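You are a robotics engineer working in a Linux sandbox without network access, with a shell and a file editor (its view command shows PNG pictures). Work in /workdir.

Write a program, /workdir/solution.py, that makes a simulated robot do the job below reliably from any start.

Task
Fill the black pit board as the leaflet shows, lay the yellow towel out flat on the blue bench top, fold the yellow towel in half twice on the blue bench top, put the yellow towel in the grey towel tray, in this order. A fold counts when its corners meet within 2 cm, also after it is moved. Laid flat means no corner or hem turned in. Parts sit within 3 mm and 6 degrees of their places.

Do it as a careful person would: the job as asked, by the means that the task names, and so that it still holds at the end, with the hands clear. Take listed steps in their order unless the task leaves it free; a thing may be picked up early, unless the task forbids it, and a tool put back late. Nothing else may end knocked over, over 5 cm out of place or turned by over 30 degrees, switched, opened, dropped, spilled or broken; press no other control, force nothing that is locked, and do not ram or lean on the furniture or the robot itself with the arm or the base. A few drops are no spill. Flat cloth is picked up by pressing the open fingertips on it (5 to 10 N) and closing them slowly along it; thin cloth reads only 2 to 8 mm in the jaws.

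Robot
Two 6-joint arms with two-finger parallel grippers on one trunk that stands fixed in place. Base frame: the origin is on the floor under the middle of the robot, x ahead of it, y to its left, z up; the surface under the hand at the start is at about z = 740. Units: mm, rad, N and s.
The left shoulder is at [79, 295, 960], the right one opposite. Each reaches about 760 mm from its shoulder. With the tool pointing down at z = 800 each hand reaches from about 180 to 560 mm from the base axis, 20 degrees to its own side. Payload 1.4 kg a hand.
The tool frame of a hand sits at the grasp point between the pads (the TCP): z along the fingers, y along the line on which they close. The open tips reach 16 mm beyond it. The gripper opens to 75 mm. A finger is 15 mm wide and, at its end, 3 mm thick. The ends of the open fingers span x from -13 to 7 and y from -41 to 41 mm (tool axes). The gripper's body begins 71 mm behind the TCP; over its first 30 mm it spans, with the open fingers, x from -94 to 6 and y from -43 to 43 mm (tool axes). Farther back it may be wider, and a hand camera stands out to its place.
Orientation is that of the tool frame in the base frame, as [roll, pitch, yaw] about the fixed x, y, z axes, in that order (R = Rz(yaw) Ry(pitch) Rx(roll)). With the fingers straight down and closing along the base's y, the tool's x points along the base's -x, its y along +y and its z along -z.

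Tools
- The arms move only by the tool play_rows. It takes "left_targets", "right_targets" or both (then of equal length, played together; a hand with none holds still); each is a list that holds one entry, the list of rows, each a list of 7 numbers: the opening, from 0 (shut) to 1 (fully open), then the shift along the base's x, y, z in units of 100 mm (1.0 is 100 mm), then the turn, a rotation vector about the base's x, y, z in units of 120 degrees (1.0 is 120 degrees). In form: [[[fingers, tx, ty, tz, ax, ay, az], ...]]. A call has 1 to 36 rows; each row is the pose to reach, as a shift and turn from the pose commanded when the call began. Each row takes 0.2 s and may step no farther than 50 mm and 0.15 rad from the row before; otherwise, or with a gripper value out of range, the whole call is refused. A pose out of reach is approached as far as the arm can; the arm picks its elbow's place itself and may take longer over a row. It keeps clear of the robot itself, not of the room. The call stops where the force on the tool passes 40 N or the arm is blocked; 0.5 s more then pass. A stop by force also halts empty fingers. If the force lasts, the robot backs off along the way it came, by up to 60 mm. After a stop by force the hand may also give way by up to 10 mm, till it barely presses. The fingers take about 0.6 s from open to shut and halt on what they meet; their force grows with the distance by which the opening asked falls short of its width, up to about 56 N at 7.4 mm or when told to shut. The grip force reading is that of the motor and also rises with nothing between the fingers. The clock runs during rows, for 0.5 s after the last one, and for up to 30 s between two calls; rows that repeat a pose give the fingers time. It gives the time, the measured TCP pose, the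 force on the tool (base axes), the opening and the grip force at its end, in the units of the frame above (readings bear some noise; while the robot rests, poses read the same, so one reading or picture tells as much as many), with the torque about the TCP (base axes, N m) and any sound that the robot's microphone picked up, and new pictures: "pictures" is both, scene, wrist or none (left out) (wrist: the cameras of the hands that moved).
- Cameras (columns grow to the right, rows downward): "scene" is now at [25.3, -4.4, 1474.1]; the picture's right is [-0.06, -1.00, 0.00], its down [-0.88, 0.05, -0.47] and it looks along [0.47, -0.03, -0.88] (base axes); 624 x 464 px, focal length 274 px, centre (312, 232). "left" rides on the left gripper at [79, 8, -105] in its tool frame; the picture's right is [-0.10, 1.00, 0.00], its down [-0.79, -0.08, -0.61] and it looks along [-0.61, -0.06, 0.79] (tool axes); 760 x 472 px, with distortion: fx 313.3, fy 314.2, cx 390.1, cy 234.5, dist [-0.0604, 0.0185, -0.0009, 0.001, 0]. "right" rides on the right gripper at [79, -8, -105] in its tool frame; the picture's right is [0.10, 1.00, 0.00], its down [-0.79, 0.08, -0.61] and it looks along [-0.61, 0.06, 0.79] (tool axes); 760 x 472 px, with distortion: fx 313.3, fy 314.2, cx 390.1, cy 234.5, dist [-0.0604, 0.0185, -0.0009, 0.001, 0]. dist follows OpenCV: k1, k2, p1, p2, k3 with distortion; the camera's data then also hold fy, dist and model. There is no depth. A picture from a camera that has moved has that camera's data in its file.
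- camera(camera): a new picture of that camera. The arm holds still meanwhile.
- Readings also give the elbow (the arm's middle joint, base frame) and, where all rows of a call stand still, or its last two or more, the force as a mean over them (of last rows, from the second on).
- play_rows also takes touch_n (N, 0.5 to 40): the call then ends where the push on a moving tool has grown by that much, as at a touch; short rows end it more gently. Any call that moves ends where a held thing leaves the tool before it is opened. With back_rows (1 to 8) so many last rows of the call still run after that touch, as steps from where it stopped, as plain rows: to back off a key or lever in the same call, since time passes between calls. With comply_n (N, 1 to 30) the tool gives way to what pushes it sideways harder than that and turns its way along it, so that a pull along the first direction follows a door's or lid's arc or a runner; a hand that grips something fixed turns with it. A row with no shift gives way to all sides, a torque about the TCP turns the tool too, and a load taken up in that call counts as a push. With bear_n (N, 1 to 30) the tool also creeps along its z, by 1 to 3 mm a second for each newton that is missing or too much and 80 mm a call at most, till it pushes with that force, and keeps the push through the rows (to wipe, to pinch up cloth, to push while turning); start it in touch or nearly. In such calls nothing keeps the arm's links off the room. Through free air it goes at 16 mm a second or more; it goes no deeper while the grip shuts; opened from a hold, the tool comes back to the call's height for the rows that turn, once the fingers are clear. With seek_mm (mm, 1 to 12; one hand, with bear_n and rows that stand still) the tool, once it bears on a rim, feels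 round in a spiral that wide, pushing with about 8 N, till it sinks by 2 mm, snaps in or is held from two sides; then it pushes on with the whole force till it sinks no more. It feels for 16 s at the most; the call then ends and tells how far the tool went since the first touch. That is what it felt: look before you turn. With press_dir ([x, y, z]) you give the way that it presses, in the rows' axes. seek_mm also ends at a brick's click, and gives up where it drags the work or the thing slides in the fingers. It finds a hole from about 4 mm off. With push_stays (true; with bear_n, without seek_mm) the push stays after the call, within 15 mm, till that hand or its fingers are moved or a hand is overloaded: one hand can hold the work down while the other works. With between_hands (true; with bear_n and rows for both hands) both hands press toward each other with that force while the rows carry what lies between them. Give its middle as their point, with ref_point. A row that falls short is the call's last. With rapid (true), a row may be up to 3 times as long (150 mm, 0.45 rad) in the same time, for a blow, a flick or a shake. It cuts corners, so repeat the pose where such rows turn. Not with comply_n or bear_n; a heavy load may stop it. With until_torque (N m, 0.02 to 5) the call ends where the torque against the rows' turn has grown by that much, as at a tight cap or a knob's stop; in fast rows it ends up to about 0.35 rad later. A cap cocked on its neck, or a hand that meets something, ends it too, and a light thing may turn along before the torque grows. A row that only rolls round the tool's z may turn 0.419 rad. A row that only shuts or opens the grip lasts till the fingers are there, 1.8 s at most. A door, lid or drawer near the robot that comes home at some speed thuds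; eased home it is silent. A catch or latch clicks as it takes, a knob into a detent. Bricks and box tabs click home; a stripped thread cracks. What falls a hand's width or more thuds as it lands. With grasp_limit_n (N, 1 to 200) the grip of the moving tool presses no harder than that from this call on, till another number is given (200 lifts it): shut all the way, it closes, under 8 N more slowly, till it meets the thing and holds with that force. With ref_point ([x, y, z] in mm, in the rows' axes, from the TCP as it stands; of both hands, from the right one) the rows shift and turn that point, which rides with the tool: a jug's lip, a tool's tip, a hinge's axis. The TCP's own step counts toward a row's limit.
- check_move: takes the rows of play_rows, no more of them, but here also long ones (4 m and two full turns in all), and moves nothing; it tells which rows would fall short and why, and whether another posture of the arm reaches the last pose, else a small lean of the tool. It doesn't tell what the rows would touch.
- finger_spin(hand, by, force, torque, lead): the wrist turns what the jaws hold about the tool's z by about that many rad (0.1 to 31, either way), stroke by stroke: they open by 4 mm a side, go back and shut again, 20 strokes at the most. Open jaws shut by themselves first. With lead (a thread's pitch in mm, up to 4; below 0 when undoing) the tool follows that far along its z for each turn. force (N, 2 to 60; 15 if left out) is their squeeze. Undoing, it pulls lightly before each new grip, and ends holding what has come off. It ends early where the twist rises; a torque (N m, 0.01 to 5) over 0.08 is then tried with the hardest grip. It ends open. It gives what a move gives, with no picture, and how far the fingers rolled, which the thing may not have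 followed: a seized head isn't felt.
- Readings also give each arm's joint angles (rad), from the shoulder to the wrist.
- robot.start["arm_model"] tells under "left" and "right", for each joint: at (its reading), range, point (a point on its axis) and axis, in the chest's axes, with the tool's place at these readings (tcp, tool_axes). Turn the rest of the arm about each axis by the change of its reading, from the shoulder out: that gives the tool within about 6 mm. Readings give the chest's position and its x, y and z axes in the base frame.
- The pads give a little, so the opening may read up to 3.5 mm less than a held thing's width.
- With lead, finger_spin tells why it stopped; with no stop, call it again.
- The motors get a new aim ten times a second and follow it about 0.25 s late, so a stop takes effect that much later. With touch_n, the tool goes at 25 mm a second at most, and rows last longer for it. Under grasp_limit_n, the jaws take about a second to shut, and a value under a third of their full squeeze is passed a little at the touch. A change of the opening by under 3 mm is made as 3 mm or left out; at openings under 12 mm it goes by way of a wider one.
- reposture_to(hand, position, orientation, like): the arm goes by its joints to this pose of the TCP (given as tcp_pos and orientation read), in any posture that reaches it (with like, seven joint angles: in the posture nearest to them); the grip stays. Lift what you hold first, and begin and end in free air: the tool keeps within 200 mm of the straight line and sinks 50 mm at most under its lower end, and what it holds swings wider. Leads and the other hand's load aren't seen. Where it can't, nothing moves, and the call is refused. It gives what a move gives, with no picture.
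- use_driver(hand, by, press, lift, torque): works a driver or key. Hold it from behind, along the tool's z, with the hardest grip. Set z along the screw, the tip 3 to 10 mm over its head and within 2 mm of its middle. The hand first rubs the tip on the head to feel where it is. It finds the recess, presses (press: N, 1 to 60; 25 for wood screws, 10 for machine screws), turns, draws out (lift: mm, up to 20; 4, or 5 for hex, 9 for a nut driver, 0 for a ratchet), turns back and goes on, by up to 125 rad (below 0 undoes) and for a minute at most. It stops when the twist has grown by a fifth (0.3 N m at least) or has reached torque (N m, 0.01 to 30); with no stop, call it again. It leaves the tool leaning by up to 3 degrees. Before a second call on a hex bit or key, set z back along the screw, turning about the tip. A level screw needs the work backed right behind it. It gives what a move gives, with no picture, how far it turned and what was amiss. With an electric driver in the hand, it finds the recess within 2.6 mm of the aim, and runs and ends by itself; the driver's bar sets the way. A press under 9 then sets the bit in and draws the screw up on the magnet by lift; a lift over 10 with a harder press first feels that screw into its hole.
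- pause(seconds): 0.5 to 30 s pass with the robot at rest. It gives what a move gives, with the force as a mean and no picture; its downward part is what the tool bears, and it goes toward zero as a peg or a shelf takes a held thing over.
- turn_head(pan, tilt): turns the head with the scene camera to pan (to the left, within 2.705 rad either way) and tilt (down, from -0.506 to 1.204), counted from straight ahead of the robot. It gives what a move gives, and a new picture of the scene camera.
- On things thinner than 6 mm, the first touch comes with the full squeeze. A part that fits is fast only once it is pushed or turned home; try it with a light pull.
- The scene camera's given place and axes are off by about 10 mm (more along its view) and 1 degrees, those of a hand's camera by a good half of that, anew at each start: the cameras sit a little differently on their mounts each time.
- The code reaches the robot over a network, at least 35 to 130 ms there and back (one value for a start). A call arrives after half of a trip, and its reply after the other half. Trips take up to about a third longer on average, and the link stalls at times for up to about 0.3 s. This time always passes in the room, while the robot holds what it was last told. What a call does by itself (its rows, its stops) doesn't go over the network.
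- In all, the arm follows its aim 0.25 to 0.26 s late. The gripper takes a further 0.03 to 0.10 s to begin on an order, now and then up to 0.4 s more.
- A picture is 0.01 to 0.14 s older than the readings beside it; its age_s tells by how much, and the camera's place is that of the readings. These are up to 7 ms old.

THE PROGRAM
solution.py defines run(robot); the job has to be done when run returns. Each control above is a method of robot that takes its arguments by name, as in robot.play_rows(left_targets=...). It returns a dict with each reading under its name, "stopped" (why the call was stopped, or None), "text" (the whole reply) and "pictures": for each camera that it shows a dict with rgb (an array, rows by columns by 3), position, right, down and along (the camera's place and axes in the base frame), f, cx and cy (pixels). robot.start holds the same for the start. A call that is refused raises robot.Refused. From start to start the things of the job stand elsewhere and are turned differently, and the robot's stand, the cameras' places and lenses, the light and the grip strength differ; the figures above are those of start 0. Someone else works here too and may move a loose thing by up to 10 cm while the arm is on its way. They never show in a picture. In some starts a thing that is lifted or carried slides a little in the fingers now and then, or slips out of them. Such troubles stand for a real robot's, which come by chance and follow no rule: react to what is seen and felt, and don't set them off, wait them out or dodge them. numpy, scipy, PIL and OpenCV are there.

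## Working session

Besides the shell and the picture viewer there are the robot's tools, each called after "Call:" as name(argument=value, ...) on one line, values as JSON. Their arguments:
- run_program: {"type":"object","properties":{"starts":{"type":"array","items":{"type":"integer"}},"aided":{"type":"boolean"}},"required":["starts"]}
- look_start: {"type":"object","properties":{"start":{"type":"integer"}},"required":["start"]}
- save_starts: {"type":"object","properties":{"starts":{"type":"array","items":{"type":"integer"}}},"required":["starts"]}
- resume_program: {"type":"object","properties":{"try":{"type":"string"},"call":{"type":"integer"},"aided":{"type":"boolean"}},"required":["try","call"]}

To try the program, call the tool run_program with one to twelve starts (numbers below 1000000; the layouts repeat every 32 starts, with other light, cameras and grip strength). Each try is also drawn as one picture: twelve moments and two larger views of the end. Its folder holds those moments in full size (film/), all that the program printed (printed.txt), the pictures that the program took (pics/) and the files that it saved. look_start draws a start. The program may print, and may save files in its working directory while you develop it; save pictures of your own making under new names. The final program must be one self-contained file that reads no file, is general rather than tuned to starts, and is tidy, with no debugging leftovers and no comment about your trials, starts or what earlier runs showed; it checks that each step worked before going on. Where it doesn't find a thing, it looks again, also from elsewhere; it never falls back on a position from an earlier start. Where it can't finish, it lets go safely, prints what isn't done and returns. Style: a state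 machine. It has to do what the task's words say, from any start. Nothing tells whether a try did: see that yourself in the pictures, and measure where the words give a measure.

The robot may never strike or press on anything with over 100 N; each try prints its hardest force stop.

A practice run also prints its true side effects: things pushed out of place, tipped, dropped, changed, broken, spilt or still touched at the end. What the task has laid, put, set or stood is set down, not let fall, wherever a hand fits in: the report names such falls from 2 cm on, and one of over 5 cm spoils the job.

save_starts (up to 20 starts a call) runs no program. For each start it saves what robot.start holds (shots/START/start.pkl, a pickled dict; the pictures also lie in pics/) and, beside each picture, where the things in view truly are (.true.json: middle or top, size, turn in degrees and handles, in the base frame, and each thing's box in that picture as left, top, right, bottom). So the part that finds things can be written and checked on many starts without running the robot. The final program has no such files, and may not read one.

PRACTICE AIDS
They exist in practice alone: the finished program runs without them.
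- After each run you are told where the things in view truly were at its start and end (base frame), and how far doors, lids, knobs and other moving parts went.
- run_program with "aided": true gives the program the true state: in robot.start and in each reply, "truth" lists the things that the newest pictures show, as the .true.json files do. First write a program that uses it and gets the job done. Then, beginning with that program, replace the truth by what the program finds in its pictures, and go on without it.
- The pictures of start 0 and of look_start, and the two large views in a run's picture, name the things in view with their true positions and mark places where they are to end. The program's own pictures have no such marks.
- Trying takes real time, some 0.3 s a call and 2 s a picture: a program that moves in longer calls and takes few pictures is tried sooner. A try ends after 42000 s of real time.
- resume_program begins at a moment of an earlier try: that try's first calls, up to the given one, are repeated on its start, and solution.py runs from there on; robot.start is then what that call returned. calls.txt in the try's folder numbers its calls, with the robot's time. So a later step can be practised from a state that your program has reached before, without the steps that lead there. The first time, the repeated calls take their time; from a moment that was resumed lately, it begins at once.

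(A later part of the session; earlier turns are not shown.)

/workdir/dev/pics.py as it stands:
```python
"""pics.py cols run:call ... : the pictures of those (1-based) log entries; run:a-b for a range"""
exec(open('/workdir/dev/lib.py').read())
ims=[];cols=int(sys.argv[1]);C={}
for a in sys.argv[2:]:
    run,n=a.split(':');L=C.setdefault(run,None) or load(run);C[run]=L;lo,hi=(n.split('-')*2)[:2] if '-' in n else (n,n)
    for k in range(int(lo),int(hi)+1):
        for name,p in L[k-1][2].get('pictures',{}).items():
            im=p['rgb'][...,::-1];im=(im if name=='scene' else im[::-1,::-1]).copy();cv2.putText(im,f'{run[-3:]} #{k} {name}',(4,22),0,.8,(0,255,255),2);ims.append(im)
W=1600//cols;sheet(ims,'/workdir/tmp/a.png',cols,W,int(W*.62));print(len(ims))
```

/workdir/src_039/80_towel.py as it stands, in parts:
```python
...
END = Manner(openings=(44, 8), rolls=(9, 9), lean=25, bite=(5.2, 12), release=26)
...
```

Call:
run_program(starts=[384,385,386,390,391,394,397,400,401,404,409,411], aided=true)

```text
start 384: the program ran to its end; ended at 793 s after 513 calls; force stops 0; side effects: none; picture: runs/039_start384/film.png
truly, at the start (base frame, mm): black pit board middle [501.0, 282.0, 763.0], turned -110.0 degrees; red wheel nut middle [270.0, 281.0, 750.0], turned -126.0 degrees; red wheel nut middle [306.0, 383.0, 750.0], turned -76.0 degrees; blue wheel nut middle [413.0, 505.0, 750.0], turned 158.0 degrees; blue wheel nut middle [251.0, 523.0, 750.0], turned -13.0 degrees; wheel nut socket middle [252.0, 193.0, 761.0], turned -31.0 degrees; orange paint marker middle [250.0, -302.0, 747.0], turned -7.0 degrees; green valve tool middle [264.0, -40.0, 746.0], turned 139.0 degrees; tyre pressure tester middle [315.0, -337.0, 747.0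], turned -7.0 degrees; yellow towel middle [476.0, -14.0, 760.0], its own corners [[446.0, 18.0, 743.0], [364.0, -52.0, 743.0], [583.0, -130.0, 743.0], [488.0, 82.0, 764.0]], 41% lying open; tray top [479.0, -251.0, 744.0], turned -103.0 degrees; grey towel tray middle [479.0, -251.0, 752.0], turned -103.0 degrees
truly, at the end (base frame, mm): black pit board middle [501.0, 282.0, 763.0], turned -110.0 degrees; red wheel nut middle [493.0, 375.0, 764.0], turned -50.0 degrees; red wheel nut middle [568.0, 347.0, 764.0], turned -170.0 degrees; blue wheel nut middle [510.0, 189.0, 764.0], turned -170.0 degrees; blue wheel nut middle [435.0, 217.0, 764.0], turned 9.0 degrees; wheel nut socket middle [465.0, 294.0, 775.0], turned -20.0 degrees; orange paint marker middle [555.0, 303.0, 817.0], turned 104.0 degrees; green valve tool middle [541.0, 267.0, 800.0], turned 113.0 degrees; tyre pressure tester middle [530.0, 231.0, 818.0], turned 67.0 degrees; yellow towel middle [337.0, -5.0, 746.0], its own corners [[411.0, 122.0, 749.0], [435.0, 139.0, 747.0], [408.0, -155.0, 749.0], [338.0, -163.0, 746.0]], 58% lying open; blue bench top top [548.0, 30.0, 740.0], turned -90.0 degrees; tray top [482.0, -365.0, 744.0], turned -103.0 degrees
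Not done: the towel is not folded twice; the towel is not in the tray, or the tray is not back in its place.

start 385: the program ran to its end; ended at 733 s after 509 calls; force stops 0; side effects: none; picture: runs/039_start385/film.png
truly, at the start (base frame, mm): black pit board middle [580.0, 337.0, 763.0], turned -154.0 degrees; red wheel nut middle [366.0, 477.0, 750.0], turned 8.0 degrees; red wheel nut middle [472.0, 564.0, 750.0], turned -87.0 degrees; blue wheel nut middle [356.0, 359.0, 750.0], turned 19.0 degrees; blue wheel nut middle [420.0, 636.0, 750.0], turned 39.0 degrees; wheel nut socket middle [389.0, 247.0, 761.0], turned 28.0 degrees; orange paint marker middle [355.0, -227.0, 747.0], turned 2.0 degrees; green valve tool middle [347.0, -69.0, 746.0], turned 160.0 degrees; tyre pressure tester middle [425.0, -207.0, 747.0], turned -9.0 degrees; yellow towel middle [589.0, -4.0, 759.0], its own corners [[558.0, 65.0, 743.0], [474.0, -20.0, 743.0], [722.0, -113.0, 743.0], [623.0, 96.0, 744.0]], 38% lying open; blue bench top top [648.0, 80.0, 740.0], turned -90.0 degrees; grey towel tray middle [567.0, -243.0, 752.0], turned -89.0 degrees
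truly, at the end (base frame, mm): black pit board middle [580.0, 337.0, 763.0], turned -154.0 degrees; red wheel nut middle [673.0, 338.0, 764.0], turned -95.0 degrees; red wheel nut middle [637.0, 410.0, 764.0], turned -94.0 degrees; blue wheel nut middle [522.0, 263.0, 764.0], turned -34.0 degrees; blue wheel nut middle [487.0, 336.0, 764.0], turned 25.0 degrees; wheel nut socket middle [564.0, 371.0, 775.0], turned -63.0 degrees; orange paint marker middle [633.0, 317.0, 817.0], turned 151.0 degrees; green valve tool middle [599.0, 299.0, 800.0], turned 71.0 degrees; tyre pressure tester middle [567.0, 282.0, 818.0], turned 68.0 degrees; yellow towel middle [562.0, -239.0, 756.0], its own corners [[490.0, -165.0, 747.0], [496.0, -162.0, 752.0], [494.0, -167.0, 764.0], [495.0, -179.0, 768.0]], 26% lying open; blue bench top top [648.0, 80.0, 740.0], turned -90.0 degrees; tray top [567.0, -243.0, 744.0], turned -89.0 degrees
The board is filled, and the folded towel lies in the tray.

start 386: the program ran to its end; ended at 679 s after 490 calls; force stops 0; side effects: none; picture: runs/039_start386/film.png
truly, at the start (base frame, mm): black pit board middle [487.0, 112.0, 763.0], turned -71.0 degrees; red wheel nut middle [311.0, 135.0, 750.0], turned -105.0 degrees; red wheel nut middle [321.0, -8.0, 750.0], turned 18.0 degrees; blue wheel nut middle [368.0, -87.0, 750.0], turned -165.0 degrees; blue wheel nut middle [315.0, 250.0, 750.0], turned 164.0 degrees; wheel nut socket middle [339.0, 414.0, 761.0], turned 81.0 degrees; orange paint marker middle [272.0, -464.0, 747.0], turned -36.0 degrees; green valve tool middle [252.0, -153.0, 746.0], turned 140.0 degrees; tyre pressure tester middle [360.0, -363.0, 747.0], turned -11.0 degrees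; yellow towel middle [558.0, -171.0, 759.0], its own corners [[541.0, -108.0, 743.0], [437.0, -165.0, 743.0], [667.0, -301.0, 743.0], [614.0, -85.0, 744.0]], 37% lying open; blue bench top top [548.0, -120.0, 740.0], turned -90.0 degrees; tray top [550.0, -452.0, 744.0], turned -114.0 degrees; grey towel tray middle [550.0, -452.0, 752.0], turned -114.0 degrees
truly, at the end (base frame, mm): black pit board middle [487.0, 112.0, 763.0], turned -71.0 degrees; red wheel nut middle [421.0, 178.0, 764.0], turned 169.0 degrees; red wheel nut middle [497.0, 205.0, 764.0], turned 49.0 degrees; blue wheel nut middle [552.0, 46.0, 764.0], turned 169.0 degrees; blue wheel nut middle [477.0, 20.0, 764.0], turned -129.0 degrees; wheel nut socket middle [451.0, 100.0, 775.0], turned 19.0 degrees; orange paint marker middle [515.0, 161.0, 817.0], turned 37.0 degrees; green valve tool middle [526.0, 127.0, 800.0], turned 124.0 degrees; tyre pressure tester middle [541.0, 91.0, 818.0], turned 105.0 degrees; yellow towel middle [546.0, -450.0, 757.0], its own corners [[503.0, -352.0, 748.0], [514.0, -354.0, 754.0], [508.0, -364.0, 763.0], [494.0, -376.0, 768.0]], 27% lying open; blue bench top top [548.0, -120.0, 740.0], turned -90.0 degrees; tray top [549.0, -456.0, 744.0], turned -114.0 degrees
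Setback: the arm was stopped on its way.
Setback: the arm was stopped on its way.
Setback: a pinch has not taken the layers it should.
Setback: a pinch has not taken the layers it should.
Setback: a pinch has not taken the layers it should.
Setback: a pinch has not taken the layers it should.
Not done: the towel is not in the tray, or the tray is not back in its place.

start 390: the program ran to its end; ended at 965 s after 618 calls; force stops 0; side effects: none; picture: runs/039_start390/film.png
truly, at the start (base frame, mm): black pit board middle [555.0, 352.0, 763.0], turned 78.0 degrees; red wheel nut middle [357.0, 228.0, 750.0], turned -114.0 degrees; red wheel nut middle [395.0, 102.0, 750.0], turned 27.0 degrees; blue wheel nut middle [573.0, 146.0, 750.0], turned 166.0 degrees; blue wheel nut middle [351.0, 297.0, 750.0], turned 91.0 degrees; wheel nut socket middle [279.0, 202.0, 761.0], turned -169.0 degrees; orange paint marker middle [303.0, -238.0, 747.0], turned 9.0 degrees; green valve tool middle [339.0, -34.0, 746.0], turned -172.0 degrees; tyre pressure tester middle [370.0, -249.0, 747.0], turned -5.0 degrees; yellow towel middle [553.0, -2.0, 757.0], its own corners [[514.0, 56.0, 743.0], [439.0, -37.0, 743.0], [683.0, -40.0, 743.0], [629.0, 119.0, 745.0]], 37% lying open; tray top [523.0, -279.0, 744.0], turned -85.0 degrees; grey towel tray middle [523.0, -279.0, 752.0], turned -85.0 degrees
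truly, at the end (base frame, mm): black pit board middle [555.0, 353.0, 763.0], turned 78.0 degrees; red wheel nut middle [499.0, 279.0, 764.0], turned 138.0 degrees; red wheel nut middle [577.0, 262.0, 764.0], turned 138.0 degrees; blue wheel nut middle [533.0, 443.0, 764.0], turned -161.0 degrees; blue wheel nut middle [612.0, 426.0, 764.0], turned 80.0 degrees; wheel nut socket middle [593.0, 345.0, 775.0], turned -12.0 degrees; orange paint marker middle [507.0, 325.0, 817.0], turned 112.0 degrees; green valve tool middle [514.0, 361.0, 800.0], turned 123.0 degrees; tyre pressure tester middle [524.0, 398.0, 818.0], turned 89.0 degrees; yellow towel middle [383.0, -3.0, 747.0], its own corners [[557.0, 63.0, 743.0], [299.0, 181.0, 751.0], [401.0, -92.0, 743.0], [395.0, -112.0, 743.0]], 69% lying open; blue bench top top [598.0, 30.0, 740.0], turned -90.0 degrees; tray top [523.0, -279.0, 744.0], turned -85.0 degrees
Setback: the arm was stopped on its way.
Not done: the towel is not folded twice; the towel is not in the tray, or the tray is not back in its place.

start 391: the program ran to its end; ended at 572 s after 422 calls; force stops 0; side effects: none; picture: runs/039_start391/film.png
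truly, at the start (base frame, mm): black pit board middle [494.0, 255.0, 763.0], turned 70.0 degrees; red wheel nut middle [340.0, 594.0, 750.0], turned -15.0 degrees; red wheel nut middle [257.0, 293.0, 750.0], turned -143.0 degrees; blue wheel nut middle [314.0, 133.0, 750.0], turned 125.0 degrees; blue wheel nut middle [316.0, 414.0, 750.0], turned 154.0 degrees; wheel nut socket middle [340.0, 329.0, 761.0], turned -7.0 degrees; orange paint marker middle [242.0, -264.0, 747.0], turned 1.0 degrees; green valve tool middle [252.0, -31.0, 746.0], turned -177.0 degrees; tyre pressure tester middle [316.0, -298.0, 747.0], turned -12.0 degrees; yellow towel middle [514.0, 13.0, 759.0], its own corners [[413.0, 63.0, 743.0], [404.0, -18.0, 743.0], [659.0, -41.0, 743.0], [514.0, 119.0, 744.0]], 38% lying open; blue bench top top [548.0, 30.0, 740.0], turned -90.0 degrees; tray top [501.0, -254.0, 744.0], turned -59.0 degrees; grey towel tray middle [501.0, -254.0, 752.0], turned -59.0 degrees
truly, at the end (base frame, mm): black pit board middle [494.0, 255.0, 763.0], turned 70.0 degrees; red wheel nut middle [503.0, 163.0, 764.0], turned -50.0 degrees; red wheel nut middle [427.0, 190.0, 764.0], turned -50.0 degrees; blue wheel nut middle [486.0, 348.0, 764.0], turned -170.0 degrees; blue wheel nut middle [561.0, 320.0, 764.0], turned -170.0 degrees; wheel nut socket middle [530.0, 242.0, 775.0], turned -109.0 degrees; orange paint marker middle [443.0, 235.0, 817.0], turned 104.0 degrees; green valve tool middle [454.0, 270.0, 800.0], turned 115.0 degrees; tyre pressure tester middle [470.0, 304.0, 818.0], turned 81.0 degrees; yellow towel middle [493.0, -259.0, 757.0], its own corners [[396.0, -233.0, 747.0], [402.0, -220.0, 753.0], [394.0, -227.0, 763.0], [403.0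, -233.0, 769.0]], 26% lying open; blue bench top top [548.0, 30.0, 740.0], turned -90.0 degrees; tray top [500.0, -259.0, 744.0], turned -60.0 degrees
The board is filled, and the folded towel lies in the tray.

start 394: the program ran to its end; ended at 856 s after 567 calls; force stops 0; side effects: none; picture: runs/039_start394/film.png
truly, at the start (base frame, mm): black pit board middle [480.0, 262.0, 763.0], turned -83.0 degrees; red wheel nut middle [278.0, 167.0, 750.0], turned -141.0 degrees; red wheel nut middle [320.0, 269.0, 750.0], turned -58.0 degrees; blue wheel nut middle [189.0, 201.0, 750.0], turned -12.0 degrees; blue wheel nut middle [323.0, 36.0, 750.0], turned -165.0 degrees; wheel nut socket middle [205.0, -104.0, 761.0], turned -108.0 degrees; orange paint marker middle [332.0, -525.0, 747.0], turned 3.0 degrees; green valve tool middle [268.0, -201.0, 746.0], turned 160.0 degrees; tyre pressure tester middle [314.0, -335.0, 747.0], turned -14.0 degrees; yellow towel middle [499.0, -157.0, 757.0], its own corners [[447.0, -99.0, 743.0], [383.0, -203.0, 743.0], [630.0, -193.0, 743.0], [575.0, -35.0, 745.0]], 41% lying open; blue bench top top [498.0, -120.0, 740.0], turned -90.0 degrees; tray top [533.0, -473.0, 744.0], turned -93.0 degrees; grey towel tray middle [533.0, -473.0, 752.0], turned -93.0 degrees; leaflet middle [682.0, 183.0, 873.0], turned -90.0 degrees
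truly, at the end (base frame, mm): black pit board middle [480.0, 262.0, 763.0], turned -83.0 degrees; red wheel nut middle [431.0, 340.0, 764.0], turned -84.0 degrees; red wheel nut middle [510.0, 349.0, 764.0], turned -23.0 degrees; blue wheel nut middle [450.0, 174.0, 764.0], turned 37.0 degrees; blue wheel nut middle [529.0, 183.0, 764.0], turned -23.0 degrees; wheel nut socket middle [442.0, 257.0, 775.0], turned -83.0 degrees; orange paint marker middle [518.0, 304.0, 817.0], turned 41.0 degrees; green valve tool middle [522.0, 267.0, 800.0], turned 156.0 degrees; tyre pressure tester middle [526.0, 226.0, 818.0], turned 4.0 degrees; yellow towel middle [516.0, -476.0, 757.0], its own corners [[462.0, -385.0, 748.0], [471.0, -384.0, 755.0], [459.0, -400.0, 765.0], [451.0, -414.0, 770.0]], 27% lying open; blue bench top top [498.0, -120.0, 740.0], turned -90.0 degrees; tray top [521.0, -479.0, 744.0], turned -95.0 degrees
Setback: the blue wheel nut cannot be taken where it lies.
Setback: a pinch has not taken the layers it should.
The board is filled, and the folded towel lies in the tray.

start 397: the program ran to its end; ended at 873 s after 711 calls; force stops 0; side effects: none; picture: runs/039_start397/film.png
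truly, at the start (base frame, mm): black pit board middle [525.0, 69.0, 763.0], turned 173.0 degrees; red wheel nut middle [342.0, 245.0, 750.0], turned 177.0 degrees; red wheel nut middle [425.0, 362.0, 750.0], turned -52.0 degrees; blue wheel nut middle [535.0, 222.0, 750.0], turned -153.0 degrees; blue wheel nut middle [302.0, 418.0, 750.0], turned 17.0 degrees; wheel nut socket middle [343.0, -107.0, 761.0], turned -162.0 degrees; orange paint marker middle [313.0, -417.0, 747.0], turned 13.0 degrees; green valve tool middle [327.0, -245.0, 746.0], turned -158.0 degrees; tyre pressure tester middle [390.0, -395.0, 747.0], turned 16.0 degrees; yellow towel middle [548.0, -186.0, 759.0], its own corners [[457.0, -123.0, 743.0], [434.0, -211.0, 743.0], [679.0, -283.0, 743.0], [561.0, -79.0, 744.0]], 39% lying open; blue bench top top [598.0, -120.0, 740.0], turned -90.0 degrees; grey towel tray middle [595.0, -395.0, 752.0], turned -114.0 degrees
truly, at the end (base frame, mm): black pit board middle [523.0, 73.0, 763.0], turned 171.0 degrees; red wheel nut middle [600.0, 21.0, 764.0], turned -129.0 degrees; red wheel nut middle [613.0, 99.0, 764.0], turned -69.0 degrees; blue wheel nut middle [446.0, 126.0, 764.0], turned 111.0 degrees; blue wheel nut middle [434.0, 48.0, 764.0], turned -128.0 degrees; wheel nut socket middle [530.0, 111.0, 775.0], turned -99.0 degrees; orange paint marker middle [556.0, 26.0, 817.0], turned 115.0 degrees; tyre pressure tester middle [477.0, 38.0, 818.0], turned -108.0 degrees; yellow towel middle [399.0, -218.0, 746.0], its own corners [[325.0, -74.0, 745.0], [338.0, -68.0, 751.0], [326.0, -358.0, 749.0], [325.0, -364.0, 743.0]], 50% lying open; blue bench top top [598.0, -120.0, 740.0], turned -90.0 degrees; tray top [596.0, -541.0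, 744.0], turned -114.0 degrees
Setback: a pose is out of reach.
Setback: the pressure tester did not go home.
Setback: the pressure tester did not go home.
Setback: a pinch has not taken the layers it should.
Setback: a pinch has not taken the layers it should.
Setback: a pinch has not taken the layers it should.
Setback: a pinch has not taken the layers it should.
Setback: a pinch has not taken the layers it should.
Setback: a pinch has not taken the layers it should.
Not done: the towel is not folded twice; the towel is not in the tray, or the tray is not back in its place.

start 400: the program ran to its end; ended at 715 s after 494 calls; force stops 0; side effects: none; picture: runs/039_start400/film.png
truly, at the start (base frame, mm): black pit board middle [572.0, 188.0, 763.0], turned 142.0 degrees; red wheel nut middle [363.0, 298.0, 750.0], turned 109.0 degrees; red wheel nut middle [459.0, 525.0, 750.0], turned 57.0 degrees; blue wheel nut middle [589.0, 409.0, 750.0], turned 14.0 degrees; blue wheel nut middle [369.0, 93.0, 750.0], turned 1.0 degrees; wheel nut socket middle [437.0, -99.0, 761.0], turned -77.0 degrees; orange paint marker middle [363.0, -414.0, 747.0], turned 1.0 degrees; green valve tool middle [433.0, -210.0, 746.0], turned 146.0 degrees; tyre pressure tester middle [416.0, -380.0, 747.0], turned -2.0 degrees; yellow towel middle [574.0, -140.0, 760.0], its own corners [[492.0, -100.0, 743.0], [479.0, -197.0, 743.0], [727.0, -152.0, 743.0], [553.0, -39.0, 748.0]], 33% lying open; blue bench top top [648.0, -70.0, 740.0], turned -90.0 degrees; tray top [629.0, -397.0, 744.0], turned -72.0 degrees; grey towel tray middle [629.0, -397.0, 752.0], turned -72.0 degrees
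truly, at the end (base frame, mm): black pit board middle [572.0, 188.0, 763.0], turned 142.0 degrees; red wheel nut middle [662.0, 169.0, 764.0], turned 6.0 degrees; red wheel nut middle [614.0, 105.0, 764.0], turned -39.0 degrees; blue wheel nut middle [530.0, 271.0, 764.0], turned -98.0 degrees; blue wheel nut middle [481.0, 208.0, 764.0], turned -39.0 degrees; wheel nut socket middle [596.0, 218.0, 775.0], turned -37.0 degrees; orange paint marker middle [577.0, 132.0, 817.0], turned 85.0 degrees; green valve tool middle [547.0, 155.0, 800.0], turned 67.0 degrees; tyre pressure tester middle [518.0, 177.0, 818.0], turned 64.0 degrees; yellow towel middle [402.0, -89.0, 752.0], its own corners [[315.0, -25.0, 744.0], [319.0, -29.0, 750.0], [332.0, -23.0, 761.0], [319.0, -59.0, 767.0]], 28% lying open; blue bench top top [648.0, -70.0, 740.0], turned -90.0 degrees; tray top [629.0, -397.0, 744.0], turned -72.0 degrees
Setback: a pinch has not taken the layers it should.
Setback: a pinch has not taken the layers it should.
Setback: a pinch has not taken the layers it should.
Setback: a pinch has not taken the layers it should.
Setback: a pinch has not taken the layers it should.
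Not done: the towel is not in the tray, or the tray is not back in its place.

start 401: the program ran to its end; ended at 891 s after 584 calls; force stops 0; side effects: none; picture: runs/039_start401/film.png
truly, at the start (base frame, mm): black pit board middle [507.0, 109.0, 763.0], turned 3.0 degrees; red wheel nut middle [326.0, 238.0, 750.0], turned 133.0 degrees; red wheel nut middle [328.0, 12.0, 750.0], turned -68.0 degrees; blue wheel nut middle [334.0, -112.0, 750.0], turned -51.0 degrees; blue wheel nut middle [395.0, 375.0, 750.0], turned 125.0 degrees; wheel nut socket middle [560.0, 280.0, 761.0], turned -158.0 degrees; orange paint marker middle [282.0, -423.0, 747.0], turned -1.0 degrees; green valve tool middle [228.0, -272.0, 746.0], turned 172.0 degrees; tyre pressure tester middle [324.0, -363.0, 747.0], turned -6.0 degrees; yellow towel middle [465.0, -149.0, 758.0], its own corners [[336.0, -80.0, 743.0], [371.0, -188.0, 744.0], [610.0, -218.0, 743.0], [485.0, -59.0, 752.0]], 35% lying open; blue bench top top [548.0, -120.0, 740.0], turned -90.0 degrees; tray top [505.0, -389.0, 744.0], turned -101.0 degrees; grey towel tray middle [505.0, -389.0, 752.0], turned -101.0 degrees
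truly, at the end (base frame, mm): black pit board middle [507.0, 109.0, 763.0], turned 3.0 degrees; red wheel nut middle [425.0, 64.0, 764.0], turned -176.0 degrees; red wheel nut middle [421.0, 145.0, 764.0], turned -56.0 degrees; blue wheel nut middle [589.0, 154.0, 764.0], turned -116.0 degrees; blue wheel nut middle [593.0, 74.0, 764.0], turned 64.0 degrees; wheel nut socket middle [509.0, 70.0, 775.0], turned 92.0 degrees; orange paint marker middle [468.0, 148.0, 817.0], turned 36.0 degrees; green valve tool middle [505.0, 151.0, 800.0], turned 93.0 degrees; tyre pressure tester middle [545.0, 153.0, 818.0], turned 90.0 degrees; yellow towel middle [372.0, -155.0, 748.0], its own corners [[329.0, -13.0, 743.0], [324.0, -4.0, 760.0], [313.0, -297.0, 758.0], [339.0, -302.0, 743.0]], 48% lying open; blue bench top top [548.0, -120.0, 740.0], turned -90.0 degrees; tray top [508.0, -475.0, 744.0], turned -100.0 degrees
Setback: a pinch has not taken the layers it should.
Setback: the blue wheel nut does not sit square in the jaws.
Not done: the towel is not folded twice; the towel is not in the tray, or the tray is not back in its place.

start 404: the program ran to its end; ended at 858 s after 534 calls; force stops 0; side effects: none; picture: runs/039_start404/film.png
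truly, at the start (base frame, mm): black pit board middle [556.0, 356.0, 763.0], turned -162.0 degrees; red wheel nut middle [481.0, 520.0, 750.0], turned -69.0 degrees; red wheel nut middle [456.0, 119.0, 750.0], turned 137.0 degrees; blue wheel nut middle [353.0, 430.0, 750.0], turned -7.0 degrees; blue wheel nut middle [356.0, 167.0, 750.0], turned -101.0 degrees; wheel nut socket middle [569.0, 195.0, 761.0], turned -68.0 degrees; orange paint marker middle [417.0, -319.0, 747.0], turned 5.0 degrees; green valve tool middle [354.0, -60.0, 746.0], turned 177.0 degrees; tyre pressure tester middle [494.0, -332.0, 747.0], turned 18.0 degrees; yellow towel middle [550.0, -31.0, 760.0], its own corners [[537.0, 31.0, 743.0], [430.0, -29.0, 743.0], [667.0, -123.0, 743.0], [616.0, 64.0, 745.0]], 34% lying open; blue bench top top [648.0, 30.0, 740.0], turned -90.0 degrees; tray top [705.0, -289.0, 744.0], turned -73.0 degrees
truly, at the end (base frame, mm): black pit board middle [556.0, 356.0, 763.0], turned -162.0 degrees; red wheel nut middle [624.0, 419.0, 764.0], turned -101.0 degrees; red wheel nut middle [648.0, 344.0, 764.0], turned 78.0 degrees; blue wheel nut middle [488.0, 292.0, 764.0], turned -42.0 degrees; blue wheel nut middle [464.0, 369.0, 764.0], turned -161.0 degrees; wheel nut socket middle [545.0, 392.0, 775.0], turned 18.0 degrees; orange paint marker middle [605.0, 328.0, 817.0], turned 142.0 degrees; green valve tool middle [569.0, 316.0, 800.0], turned 109.0 degrees; tyre pressure tester middle [534.0, 302.0, 818.0], turned 29.0 degrees; yellow towel middle [442.0, 10.0, 745.0], its own corners [[613.0, 113.0, 743.0], [326.0, 183.0, 743.0], [402.0, -99.0, 743.0], [525.0, -171.0, 743.0]], 83% lying open; blue bench top top [648.0, 30.0, 740.0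], turned -90.0 degrees; tray top [705.0, -289.0, 744.0], turned -73.0 degrees
Not done: the towel is not folded twice; the towel is not in the tray, or the tray is not back in its place.

start 409: the program ran to its end; ended at 599 s after 432 calls; force stops 0; side effects: none; picture: runs/039_start409/film.png
truly, at the start (base frame, mm): black pit board middle [470.0, 298.0, 763.0], turned -78.0 degrees; red wheel nut middle [379.0, 526.0, 750.0], turned 172.0 degrees; red wheel nut middle [211.0, 241.0, 750.0], turned -50.0 degrees; blue wheel nut middle [331.0, 237.0, 750.0], turned 83.0 degrees; blue wheel nut middle [282.0, 348.0, 750.0], turned 133.0 degrees; wheel nut socket middle [288.0, 449.0, 761.0], turned -132.0 degrees; orange paint marker middle [210.0, -257.0, 747.0], turned -1.0 degrees; green valve tool middle [308.0, -160.0, 746.0], turned -173.0 degrees; tyre pressure tester middle [281.0, -289.0, 747.0], turned -15.0 degrees; yellow towel middle [461.0, 13.0, 757.0], its own corners [[419.0, 72.0, 743.0], [344.0, -25.0, 743.0], [593.0, -41.0, 743.0], [540.0, 140.0, 745.0]], 42% lying open; blue bench top top [498.0, 30.0, 740.0], turned -90.0 degrees; tray top [518.0, -211.0, 744.0], turned -83.0 degrees; grey towel tray middle [518.0, -211.0, 752.0], turned -83.0 degrees
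truly, at the end (base frame, mm): black pit board middle [470.0, 298.0, 763.0], turned -78.0 degrees; red wheel nut middle [492.0, 388.0, 764.0], turned 103.0 degrees; red wheel nut middle [413.0, 371.0, 764.0], turned 42.0 degrees; blue wheel nut middle [449.0, 207.0, 764.0], turned 102.0 degrees; blue wheel nut middle [526.0, 224.0, 764.0], turned 101.0 degrees; wheel nut socket middle [433.0, 289.0, 775.0], turned 102.0 degrees; orange paint marker middle [504.0, 342.0, 817.0], turned 45.0 degrees; green valve tool middle [511.0, 306.0, 800.0], turned 12.0 degrees; tyre pressure tester middle [520.0, 266.0, 818.0], turned 9.0 degrees; yellow towel middle [515.0, -212.0, 757.0], its own corners [[445.0, -145.0, 747.0], [451.0, -137.0, 754.0], [440.0, -137.0, 763.0], [446.0, -145.0, 767.0]], 26% lying open; blue bench top top [498.0, 30.0, 740.0], turned -90.0 degrees; tray top [518.0, -214.0, 744.0], turned -84.0 degrees
The board is filled, and the folded towel lies in the tray.

start 411: the program ran to its end; ended at 1064 s after 651 calls; force stops 0; side effects: none; picture: runs/039_start411/film.png
truly, at the start (base frame, mm): black pit board middle [562.0, 479.0, 763.0], turned 2.0 degrees; red wheel nut middle [382.0, 325.0, 750.0], turned 88.0 degrees; red wheel nut middle [561.0, 338.0, 750.0], turned -166.0 degrees; blue wheel nut middle [291.0, 585.0, 750.0], turned 74.0 degrees; blue wheel nut middle [308.0, 467.0, 750.0], turned -95.0 degrees; wheel nut socket middle [315.0, 259.0, 761.0], turned 84.0 degrees; orange paint marker middle [299.0, -143.0, 747.0], turned -12.0 degrees; green valve tool middle [389.0, 154.0, 746.0], turned -3.0 degrees; tyre pressure tester middle [372.0, -40.0, 747.0], turned 12.0 degrees; yellow towel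 middle [491.0, 150.0, 757.0], its own corners [[432.0, 246.0, 743.0], [376.0, 94.0, 743.0], [610.0, 39.0, 743.0], [546.0, 240.0, 744.0]], 38% lying open; blue bench top top [598.0, 180.0, 740.0], turned -90.0 degrees; tray top [584.0, -95.0, 744.0], turned -86.0 degrees; grey towel tray middle [584.0, -95.0, 752.0], turned -86.0 degrees
truly, at the end (base frame, mm): black pit board middle [562.0, 479.0, 763.0], turned 2.0 degrees; red wheel nut middle [477.0, 517.0, 764.0], turned 121.0 degrees; red wheel nut middle [479.0, 436.0, 764.0], turned -179.0 degrees; blue wheel nut middle [647.0, 441.0, 764.0], turned 122.0 degrees; blue wheel nut middle [645.0, 522.0, 764.0], turned -118.0 degrees; wheel nut socket middle [563.0, 441.0, 775.0], turned 3.0 degrees; orange paint marker middle [524.0, 521.0, 817.0], turned 155.0 degrees; green valve tool middle [561.0, 521.0, 800.0], turned 1.0 degrees; tyre pressure tester middle [601.0, 523.0, 818.0], turned 117.0 degrees; yellow towel middle [402.0, 182.0, 746.0], its own corners [[345.0, 73.0, 743.0], [449.0, 72.0, 743.0], [579.0, 278.0, 743.0], [294.0, 361.0, 743.0]], 84% lying open; blue bench top top [598.0, 180.0, 740.0], turned -90.0 degrees; tray top [584.0, -95.0, 744.0], turned -86.0 degrees
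Setback: the arm met something.
Not done: the towel is not folded twice; the towel is not in the tray, or the tray is not back in its place.
```

```bash
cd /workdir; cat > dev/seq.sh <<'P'
#!/bin/bash
# seq.sh RUN [starts]: short sequence of towel states
r=$1; shift
for d in $( [ $# -gt 0 ] && for s in "$@"; do echo /workdir/runs/${r}_start$s; done || ls -d /workdir/runs/${r}_start*); do echo -n "${d##*start}: "; grep -hE '#[0-9]+ (>|draw_near|slide_tray|PRINT|shut)' $d/log.txt | sed 's/np.float64//g; s/, /,/g; s/array//g' | awk '{ if ($4=="PRINT") printf "[%s %s %s %s] ", $6,$7,$8,$9; else if ($4=="shut") printf "%s ", substr($5,1,1); else if ($4 ~ /^>/) printf "%s%s %s ", $3,$4,$6; else printf "%s ", $4} END {print ""}' | sed 's/lay_out/L/g; s/fold_again/F2/g; s/put_tray_back/IN/g; s/a pinch has not/pinch/g'; done
P
chmod +x dev/seq.sh; dev/seq.sh 039
```

```text
384: #297>L 0.392 slide_tray #307>L 0.390 C #327>L 0.960 C #347>fold 0.994 H #371>L 0.520 C #391>L 0.526 C #411>L 0.509 C #431>L 0.510 C #451>L 0.528 C #471>L 0.536 C #491>L 0.540 C #511>give_up 0.566 [done: the towel is] 
385: #367>L 0.364 C draw_near #382>L 0.678 C draw_near #397>L 0.733 C draw_near #412>L 0.768 C #432>fold 0.992 H #456>F2 0.517 E #472>stow 0.270 S #494>IN 0.307 #498>IN 0.307 [board is filled,and the] 
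386: [the arm was stopped] [the arm was stopped] #326>L 0.345 slide_tray #336>L 0.344 C #356>fold 0.990 H #380>F2 0.518 E [pinch] #394>F2 0.508 E [pinch] #408>F2 0.507 E [pinch] #422>F2 0.513 E [pinch] #436>F2 0.511 E #452>stow 0.274 slide_tray #462>stow 0.274 S #484>IN 0.305 #488>give_up 0.305 [done: the towel is] 
390: [the arm was stopped] #401>L 0.353 C draw_near #416>L 0.619 C #436>L 0.881 C #456>L 0.884 C #476>L 0.819 C #496>L 0.776 C #516>L 0.758 C #536>L 0.735 C #556>L 0.714 C #576>L 0.692 C #596>L 0.684 C #616>give_up 0.669 [done: the towel is] 
391: #309>L 0.371 slide_tray #319>L 0.371 C #339>fold 0.977 H #363>F2 0.519 E #379>stow 0.265 slide_tray #389>stow 0.265 S #411>IN 0.280 #415>IN 0.280 [board is filled,and the] 
394: [the blue wheel nut] #420>L 0.410 slide_tray #430>L 0.410 C #450>L 0.980 C #470>fold 0.997 H #494>F2 0.520 E [pinch] #508>F2 0.506 E #524>stow 0.269 slide_tray #534>stow 0.268 S #556>IN 0.311 #560>IN 0.311 [board is filled,and the] 
397: [a pose is out] [the pressure tester did] [the pressure tester did] #556>L 0.386 slide_tray #566>L 0.452 C [pinch] #583>L 0.485 C draw_near #598>L 0.689 C #618>fold 0.992 H #642>F2 0.519 E [pinch] #656>F2 0.507 E [pinch] #670>F2 0.509 E [pinch] #684>F2 0.506 E [pinch] #698>F2 0.507 E [pinch] [done: the towel is] 
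400: #307>L 0.313 C draw_near #322>L 0.600 C #342>fold 0.994 H #366>F2 0.517 C #386>F2 0.501 E [pinch] #400>F2 0.502 E [pinch] #414>F2 0.504 E [pinch] #428>F2 0.504 C #448>F2 0.491 E [pinch] #462>F2 0.493 E [pinch] #476>F2 0.499 E #492>give_up 0.274 [done: the towel is] 
401: C [pinch] [the blue wheel nut] #363>L 0.360 slide_tray #373>L 0.360 C #394>fold 0.988 H #418>F2 0.516 C #438>F2 0.512 C #458>F2 0.505 C #478>F2 0.509 C #498>L 0.488 C #518>L 0.510 C #538>L 0.920 C #558>fold 0.995 H #582>give_up 0.460 [done: the towel is] 
404: #312>L 0.325 C #332>L 0.866 C #352>L 0.873 C #372>L 0.871 C #392>L 0.866 C #412>L 0.863 C #432>L 0.844 C #452>L 0.833 C #472>L 0.830 C #492>L 0.819 C #512>L 0.789 C #532>give_up 0.803 [done: the towel is] 
409: #319>L 0.407 slide_tray #329>L 0.405 C #349>fold 0.971 H #373>F2 0.517 E #389>stow 0.269 slide_tray #399>stow 0.269 S #421>IN 0.290 #425>IN 0.290 [board is filled,and the] 
411: [the arm met something.] C C C C C #434>L 0.374 C draw_near #449>L 0.601 C #469>L 0.688 C #489>L 0.930 C #509>L 0.930 C #529>L 0.916 C #549>L 0.908 C #569>L 0.892 C #589>L 0.864 C #609>L 0.830 C #629>L 0.821 C #649>give_up 0.819 [done: the towel is] 
```

```bash
cd /workdir; for s in 385 386 391 394 409; do echo "== $s"; grep -hE '>fold_again' runs/039_start$s/log.txt | sed -n '1p;$p' | uniq | sed -E 's/.*pairs/pairs/'; grep -hE -A9 'shut STACK' runs/039_start$s/log.txt | grep -E 'shut|lifted|carry|letgo|>' | sed 's/np.float64//g; s/, /,/g; s/array//g' | sed -E 's/^[ 0-9.]+#//; s/q01.*open//; s/ +/ /g' | cut -c1-210; done
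```

```text
== 385
pairs [315,200,3]+[10,5,4] [325,-97,3]+[-10,12,3]
479 shut STACK [('r',[398,85],'4/25/15','1/25/32','miss',[1,1,1],[16,15,1],8.9)] was at [310,187,3] rel [[8,6,3],[6,12,14],[4,1,22]] GAP 22 flat 13
480 lifted [8.6] at [318,198,3] rel [[8,6,3],[5,10,15],[6,-2,22]] GAP 23 flat 12
483 carry ([('r',[415,49,54],([-3.,-3.,-3.]),8.6)],'at [311,127,3] rel [[7,8,3],[2,10,15],[5,-2,21]] GAP 22 flat 12')
485 carry ([('r',[483,-53,54],([-0.,-1., 3.]),8.6)],'at [362,-16,3] rel [[4,9,3],[-1,10,15],[5,0,21]] GAP 22 flat 12')
487 carry ([('r',[553,-162,54],([1.,2.,3.]),8.6)],'at [429,-101,5] rel [[5,8,1],[4,9,16],[10,1,29]] GAP 31 flat 10')
489 carry ([('r',[571,-286,22],([4.,5.,0.]),8.6)],'at [487,-164,7] rel [[6,3,5],[4,-2,17],[6,-14,22]] GAP 27 flat 17')
490 letgo [('r',[572,-286,23],8.6)] at [490,-166,7] rel [[6,3,5],[4,-2,17],[5,-13,21]] GAP 25 flat 16
494 >put_tray_back area 0.307 sides [162 168 155 176] flaw 16 0.26 at [490,-165,7] rel [[6,3,5],[4,-2,17],[5,-14,21]] GAP 26 flat 17
498 >put_tray_back area 0.307 sides [162 168 155 175] flaw 16 0.26 at [490,-165,7] rel [[6,3,5],[4,-2,17],[5,-14,21]] GAP 26 flat 17
== 386
pairs [337,-49,4]+[11,9,7] [364,-345,3]+[-10,14,3]
pairs [334,-89,4]+[11,9,7] [402,-376,3]+[-5,5,5]
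469 shut STACK [('r',[435,-190],'16/25/15','-24/25/32','miss',[1,1,-2],[7,5,-4],8.7)] was at [330,-100,3] rel [[9,9,6],[14,2,16],[9,-16,22]] GAP 30 flat 25
470 lifted [8.6] at [330,-105,3] rel [[8,10,6],[11,3,17],[7,-16,22]] GAP 31 flat 26
473 carry ([('r',[453,-219,54],([-1., 0., 1.]),8.4)],'at [346,-154,3] rel [[7,11,6],[11,5,16],[8,-15,21]] GAP 30 flat 26')
475 carry ([('r',[515,-308,54],([-1.,-1.,-1.]),8.4)],'at [406,-249,3] rel [[6,11,6],[11,5,16],[8,-14,21]] GAP 29 flat 25')
477 carry ([('r',[559,-405,54],([4.,1.,2.]),8.4)],'at [465,-307,24] rel [[12,7,9],[13,-7,22],[8,-26,28]] GAP 39 flat 33')
479 carry ([('r',[529,-500,22],([4.,4.,1.]),8.2)],'at [501,-350,8] rel [[11,-2,6],[5,-12,15],[-9,-25,21]] GAP 34 flat 30')
480 letgo [('r',[530,-500,22],8.2)] at [503,-352,8] rel [[11,-2,6],[6,-12,15],[-9,-25,21]] GAP 34 flat 30
484 >put_tray_back area 0.305 sides [165 167 155 171] flaw 11 0.27 at [503,-352,8] rel [[11,-2,6],[5,-12,15],[-9,-24,20]] GAP 33 flat 30
488 >give_up area 0.305 sides [165 168 155 169] flaw 10 0.27 at [503,-352,8] rel [[11,-2,6],[5,-12,15],[-9,-24,20]] GAP 33 flat 30
== 391
pairs [330,128,5]+[10,7,6] [304,-168,3]+[-9,14,2]
396 shut STACK [('r',[398,9],'-2/25/15','30/25/32','miss',[2,1,2],[11,8,-1],8.6)] was at [326,117,3] rel [[9,8,4],[-5,10,14],[0,5,21]] GAP 22 flat 14
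397 lifted [8.6] at [333,121,3] rel [[9,7,5],[-6,10,14],[0,3,21]] GAP 21 flat 15
400 carry ([('r',[404,-23,54],([-1.,-1.,-1.]),8.6)],'at [326,73,3] rel [[9,7,5],[-7,9,14],[0,2,21]] GAP 21 flat 16')
402 carry ([('r',[430,-116,54],([-2.,-3., 1.]),8.2)],'at [332,-43,3] rel [[7,10,5],[-8,7,14],[0,2,21]] GAP 21 flat 15')
404 carry ([('r',[472,-207,54],([-1., 2., 3.]),8.2)],'at [356,-139,3] rel [[6,10,4],[-4,3,14],[5,-1,20]] GAP 21 flat 12')
406 carry ([('r',[523,-295,22],([0.,1.,1.]),8.2)],'at [396,-233,7] rel [[6,13,6],[-2,6,16],[8,1,21]] GAP 22 flat 14')
407 letgo [('r',[523,-294,21],8.2)] at [396,-232,7] rel [[6,12,6],[-2,5,16],[8,0,21]] GAP 22 flat 13
411 >put_tray_back area 0.280 sides [160 152 160 157] flaw 10 0.26 at [396,-233,7] rel [[6,13,6],[-2,6,16],[7,0,22]] GAP 23 flat 14
415 >put_tray_back area 0.280 sides [160 151 161 157] flaw 10 0.26 at [396,-233,7] rel [[6,13,6],[-2,6,16],[7,0,22]] GAP 23 flat 14
== 394
pairs [329,-42,5]+[12,7,7] [327,-339,3]+[-9,14,4]
pairs [329,-52,5]+[12,7,7] [325,-342,3]+[-7,12,3]
541 shut STACK [('r',[411,-165],'1/35/15','-5/35/32','miss',[-1,-2,1],[11,6,1],9.1)] was at [326,-54,4] rel [[11,7,6],[8,-3,17],[-2,-16,25]] GAP 33 flat 26
542 lifted [8.8] at [335,-48,3] rel [[11,7,7],[6,-3,18],[-3,-18,24]] GAP 33 flat 29
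545 carry ([('r',[421,-200,55],([-2.,-2.,-2.]),8.8)],'at [328,-105,3] rel [[10,9,7],[5,-3,17],[-1,-19,23]] GAP 34 flat 30')
547 carry ([('r',[471,-301,55],([-0.,-1., 1.]),8.4)],'at [360,-230,3] rel [[8,10,7],[6,-2,17],[4,-19,23]] GAP 33 flat 29')
549 carry ([('r',[518,-407,55],([1.,2.,2.]),8.4)],'at [409,-318,7] rel [[9,6,1],[5,-6,20],[3,-21,38]] GAP 46 flat 28')
551 carry ([('r',[520,-523,23],([5.,2.,3.]),8.4)],'at [460,-387,8] rel [[9,2,7],[-2,-15,17],[-9,-30,22]] GAP 40 flat 37')
552 letgo [('r',[522,-523,25],8.4)] at [461,-387,8] rel [[10,1,7],[-2,-15,17],[-9,-30,22]] GAP 39 flat 36
556 >put_tray_back area 0.311 sides [171 170 156 166] flaw 14 0.27 at [462,-385,8] rel [[9,1,7],[-3,-15,17],[-11,-29,22]] GAP 39 flat 36
560 >put_tray_back area 0.311 sides [171 170 156 166] flaw 13 0.27 at [462,-385,8] rel [[9,1,7],[-3,-15,17],[-11,-29,22]] GAP 39 flat 36
== 409
pairs [341,162,3]+[7,7,9] [307,-118,5]+[13,-16,0] [320,-134,5]+[-13,16,0]
406 shut STACK [('r',[410,42],'-1/15/15','5/15/32','miss',[2,2,-1],[7,8,-6],8.6)] was at [334,144,3] rel [[7,7,5],[-1,16,12],[5,10,22]] GAP 25 flat 16
407 lifted [8.5] at [335,146,3] rel [[6,8,6],[-3,16,14],[5,10,20]] GAP 23 flat 16
410 carry ([('r',[421,13,53],([-2.,-4.,-4.]),8.5)],'at [331,90,3] rel [[5,9,6],[-5,15,13],[3,10,19]] GAP 22 flat 16')
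412 carry ([('r',[465,-70,53],([-1.,-0., 4.]),8.5)],'at [360,-21,3] rel [[2,9,6],[-10,13,12],[0,10,19]] GAP 21 flat 16')
414 carry ([('r',[511,-158,53],([-1., 2., 3.]),8.5)],'at [399,-89,12] rel [[4,8,2],[-8,8,12],[2,4,21]] GAP 21 flat 12')
416 carry ([('r',[527,-257,21],([7.,4.,1.]),8.5)],'at [444,-148,7] rel [[6,8,7],[-5,7,17],[2,1,20]] GAP 20 flat 11')
417 letgo [('r',[529,-257,21],8.5)] at [445,-147,7] rel [[6,8,7],[-5,8,17],[1,1,20]] GAP 20 flat 11
421 >put_tray_back area 0.290 sides [165 165 151 160] flaw 10 0.26 at [445,-145,7] rel [[6,8,7],[-5,8,16],[1,0,20]] GAP 20 flat 11
425 >put_tray_back area 0.290 sides [165 164 151 161] flaw 11 0.26 at [445,-145,7] rel [[6,8,7],[-5,8,16],[1,0,20]] GAP 20 flat 11
```

```bash
cd /workdir; for s in 385 386 391 394 397 400 409; do echo "== $s"; grep -hE -A1 'shut END' runs/039_start$s/log.txt | grep -E 'shut|lifted' | sed 's/np.float64//g; s/, /,/g; s/array//g' | sed -E 's/^[ 0-9.]+#//; s/ +/ /g; s/was pairs \S+ / /; s/(lifted \S+).*/\1/' | paste - - | cut -c1-200; done; for s in 384 400 401; do echo "== $s";  grep -hE '>(fold_again|lay_out)' runs/039_start$s/log.txt | grep -m1 -E 'area 0.5[0-2]' | cut -c1-220; done
```

```text
== 385
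463 shut END [('l',[398,-64],'1/35/9','1/35/-55','miss',[1,-1,1],[6,-11,-2],8.6)]  [325,-97,3]+[-10,12,3]	464 lifted [7.9]
== 386
387 shut END [('r',[430,-311],'4/35/9','4/35/-55','miss',[0,1,-3],[23,-3,-4],4.6)]  [364,-345,3]+[-10,14,3]	388 lifted [4.4]
401 shut END [('r',[443,-314],'8/35/9','8/35/-55','miss',[1,0,-3],[15,-3,-6],4.8)]  [384,-351,3]+[-12,8,3]	402 lifted [4.6]
415 shut END [('r',[447,-321],'8/25/9','8/25/-55','miss',[-1,0,-3],[17,-5,-4],4.6)]  [384,-358,3]+[-10,8,4]	416 lifted [4.6]
429 shut END [('r',[455,-328],'10/25/9','10/25/-55','miss',[-1,-2,-3],[16,-5,-3],4.6)]  [392,-368,3]+[-5,7,6]	430 lifted [4.6]
443 shut END [('r',[461,-336],'12/35/9','12/35/-55','miss',[1,0,-3],[16,-1,-6],6.1)]  [402,-376,3]+[-5,5,6]	444 lifted [4.8]
== 391
370 shut END [('l',[378,-145],'-7/42/9','-7/42/-55','miss',[-2,-1,3],[4,-12,-1],6.2)]  [304,-168,3]+[-9,14,2]	371 lifted [6.2]
== 394
501 shut END [('r',[403,-310],'-2/35/9','-2/35/-55','miss',[0,0,1],[13,-3,-1],4.2)]  [327,-339,3]+[-9,14,4]	502 lifted [4.2]
515 shut END [('r',[401,-315],'-3/35/9','-3/35/-55','miss',[1,0,1],[15,-3,-1],7.0)]  [325,-342,3]+[-7,13,4]	516 lifted [7.0]
== 397
649 shut END [('r',[396,-318],'-3/42/9','-3/42/-55','miss',[1,0,3],[15,-3,2],4.3)]  [320,-345,3]+[-8,16,3]	650 lifted [4.2]
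663 shut END [('r',[398,-320],'-3/42/9','-3/42/-55','miss',[0,0,3],[16,-2,1],4.5)]  [323,-347,3]+[-9,16,3]	664 lifted [4.5]
677 shut END [('r',[402,-323],'-2/35/9','-2/35/-55','miss',[0,0,2],[15,-3,0],4.5)]  [326,-351,3]+[-7,14,4]	678 lifted [4.5]
691 shut END [('r',[404,-329],'-1/35/9','-1/35/-55','miss',[1,0,2],[14,-3,0],4.7)]  [327,-356,3]+[-5,10,5]	692 lifted [4.6]
705 shut END [('r',[405,-333],'-1/35/9','-1/35/-55','miss',[1,-1,2],[14,-4,0],4.4)]  [326,-360,3]+[-2,8,6]	706 lifted [4.4]
== 400
393 shut END [('r',[437,-261],'10/35/9','10/35/-55','miss',[1,-1,-1],[16,-1,-3],4.2)]  [370,-301,3]+[-7,6,3]	394 lifted [3.8]
407 shut END [('r',[439,-267],'10/35/9','10/35/-55','miss',[0,0,-1],[20,-2,-2],4.2)]  [369,-306,3]+[-8,6,3]	408 lifted [4.2]
421 shut END [('r',[451,-273],'13/35/9','13/35/-55','miss',[1,0,-1],[22,-3,-2],4.5)]  [381,-313,3]+[-4,2,5]	422 lifted [4.5]
455 shut END [('r',[441,-258],'10/35/9','10/35/-55','miss',[1,0,-1],[14,-1,-3],3.8)]  [366,-294,3]+[3,-4,5]	456 lifted [3.8]
469 shut END [('r',[441,-264],'9/35/9','9/35/-55','miss',[1,-1,-1],[16,-2,-4],4.5)]  [365,-298,3]+[5,-4,6]	470 lifted [4.5]
483 shut END [('r',[441,-271],'9/35/9','9/35/-55','miss',[-1,0,-1],[13,-1,-3],6.3)]  [365,-304,3]+[8,-4,5]	484 lifted [5.9]
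== 409
380 shut END [('l',[392,-108],'-6/42/9','-6/42/-55','miss',[0,0,4],[16,-17,1],6.4)]  [307,-118,5]+[13,-16,0] [320,-134,5]+[-13,16,0]	381 lifted [6.4]
== 384
2086 484.7 #371 >lay_out area 0.520 sides [306 151 302 151] flaw 14 q01 [[347,152],[304,-151]] | open 0.52 pairs [347,140,6]+[11,10,5] [314,-153,3]+[-10,18,2]
== 400
2232 494.0 #366 >fold_again area 0.517 sides [302 148 303 152] flaw 9 q01 [[303,-3],[369,-297]] | open 0.53 pairs [303,-9,3]+[13,8,6] [371,-299,3]+[-7,11,6]
== 401
2479 564.7 #418 >fold_again area 0.516 sides [302 148 305 151] flaw 12 q01 [[314,2],[321,-300]] | open 0.51 pairs [316,-6,4]+[11,8,10] [325,-301,3]+[-7,12,4]
```

```bash
cd /workdir; grep -B3 -A3 -m1 'shut END' runs/039_start397/log.txt | cut -c1-150; python dev/pics.py 3 039_start397:643-656 039_start385:457-466
```

```text
3353 761.9 #638 letgo [('l', [361, -64, 16], 3.9), ('r', [344, -328, 16], 3.3)] pairs [330, -48, 9]+[32, 1, 4] [322, -345, 3]+[15, 14, 7]
3424 774.0 #642 >fold_again area 0.519 sides [304 151 304 149] flaw 11 q01 [[331,-39],[314,-342]] | open 0.53 pairs [328,-48,5]+[14,7,6] [320,-344,3]+
3435 778.4 #644 displacement ('r', array([-0., -0.]), 0.01)
3479 784.9 #649 shut END [('r', [396, -318], '-3/42/9', '-3/42/-55', 'miss', [1, 0, 3], [15, -3, 2], 4.3)] was pairs [328, -48, 5]+[14, 7, 5] [320, -3
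3490 785.9 #650 lifted [4.2] pairs [327, -57, 5]+[13, 8, 5] [342, -346, 3]+[-18, 13, 8]
3492 785.9 #651 letgo [('r', [396, -318, 33], 4.2)] pairs [327, -57, 5]+[13, 8, 5] [342, -346, 3]+[-18, 13, 8]
3513 789.5 #653 pinch TROUBLE a pinch has not taken the layers it should
5
```

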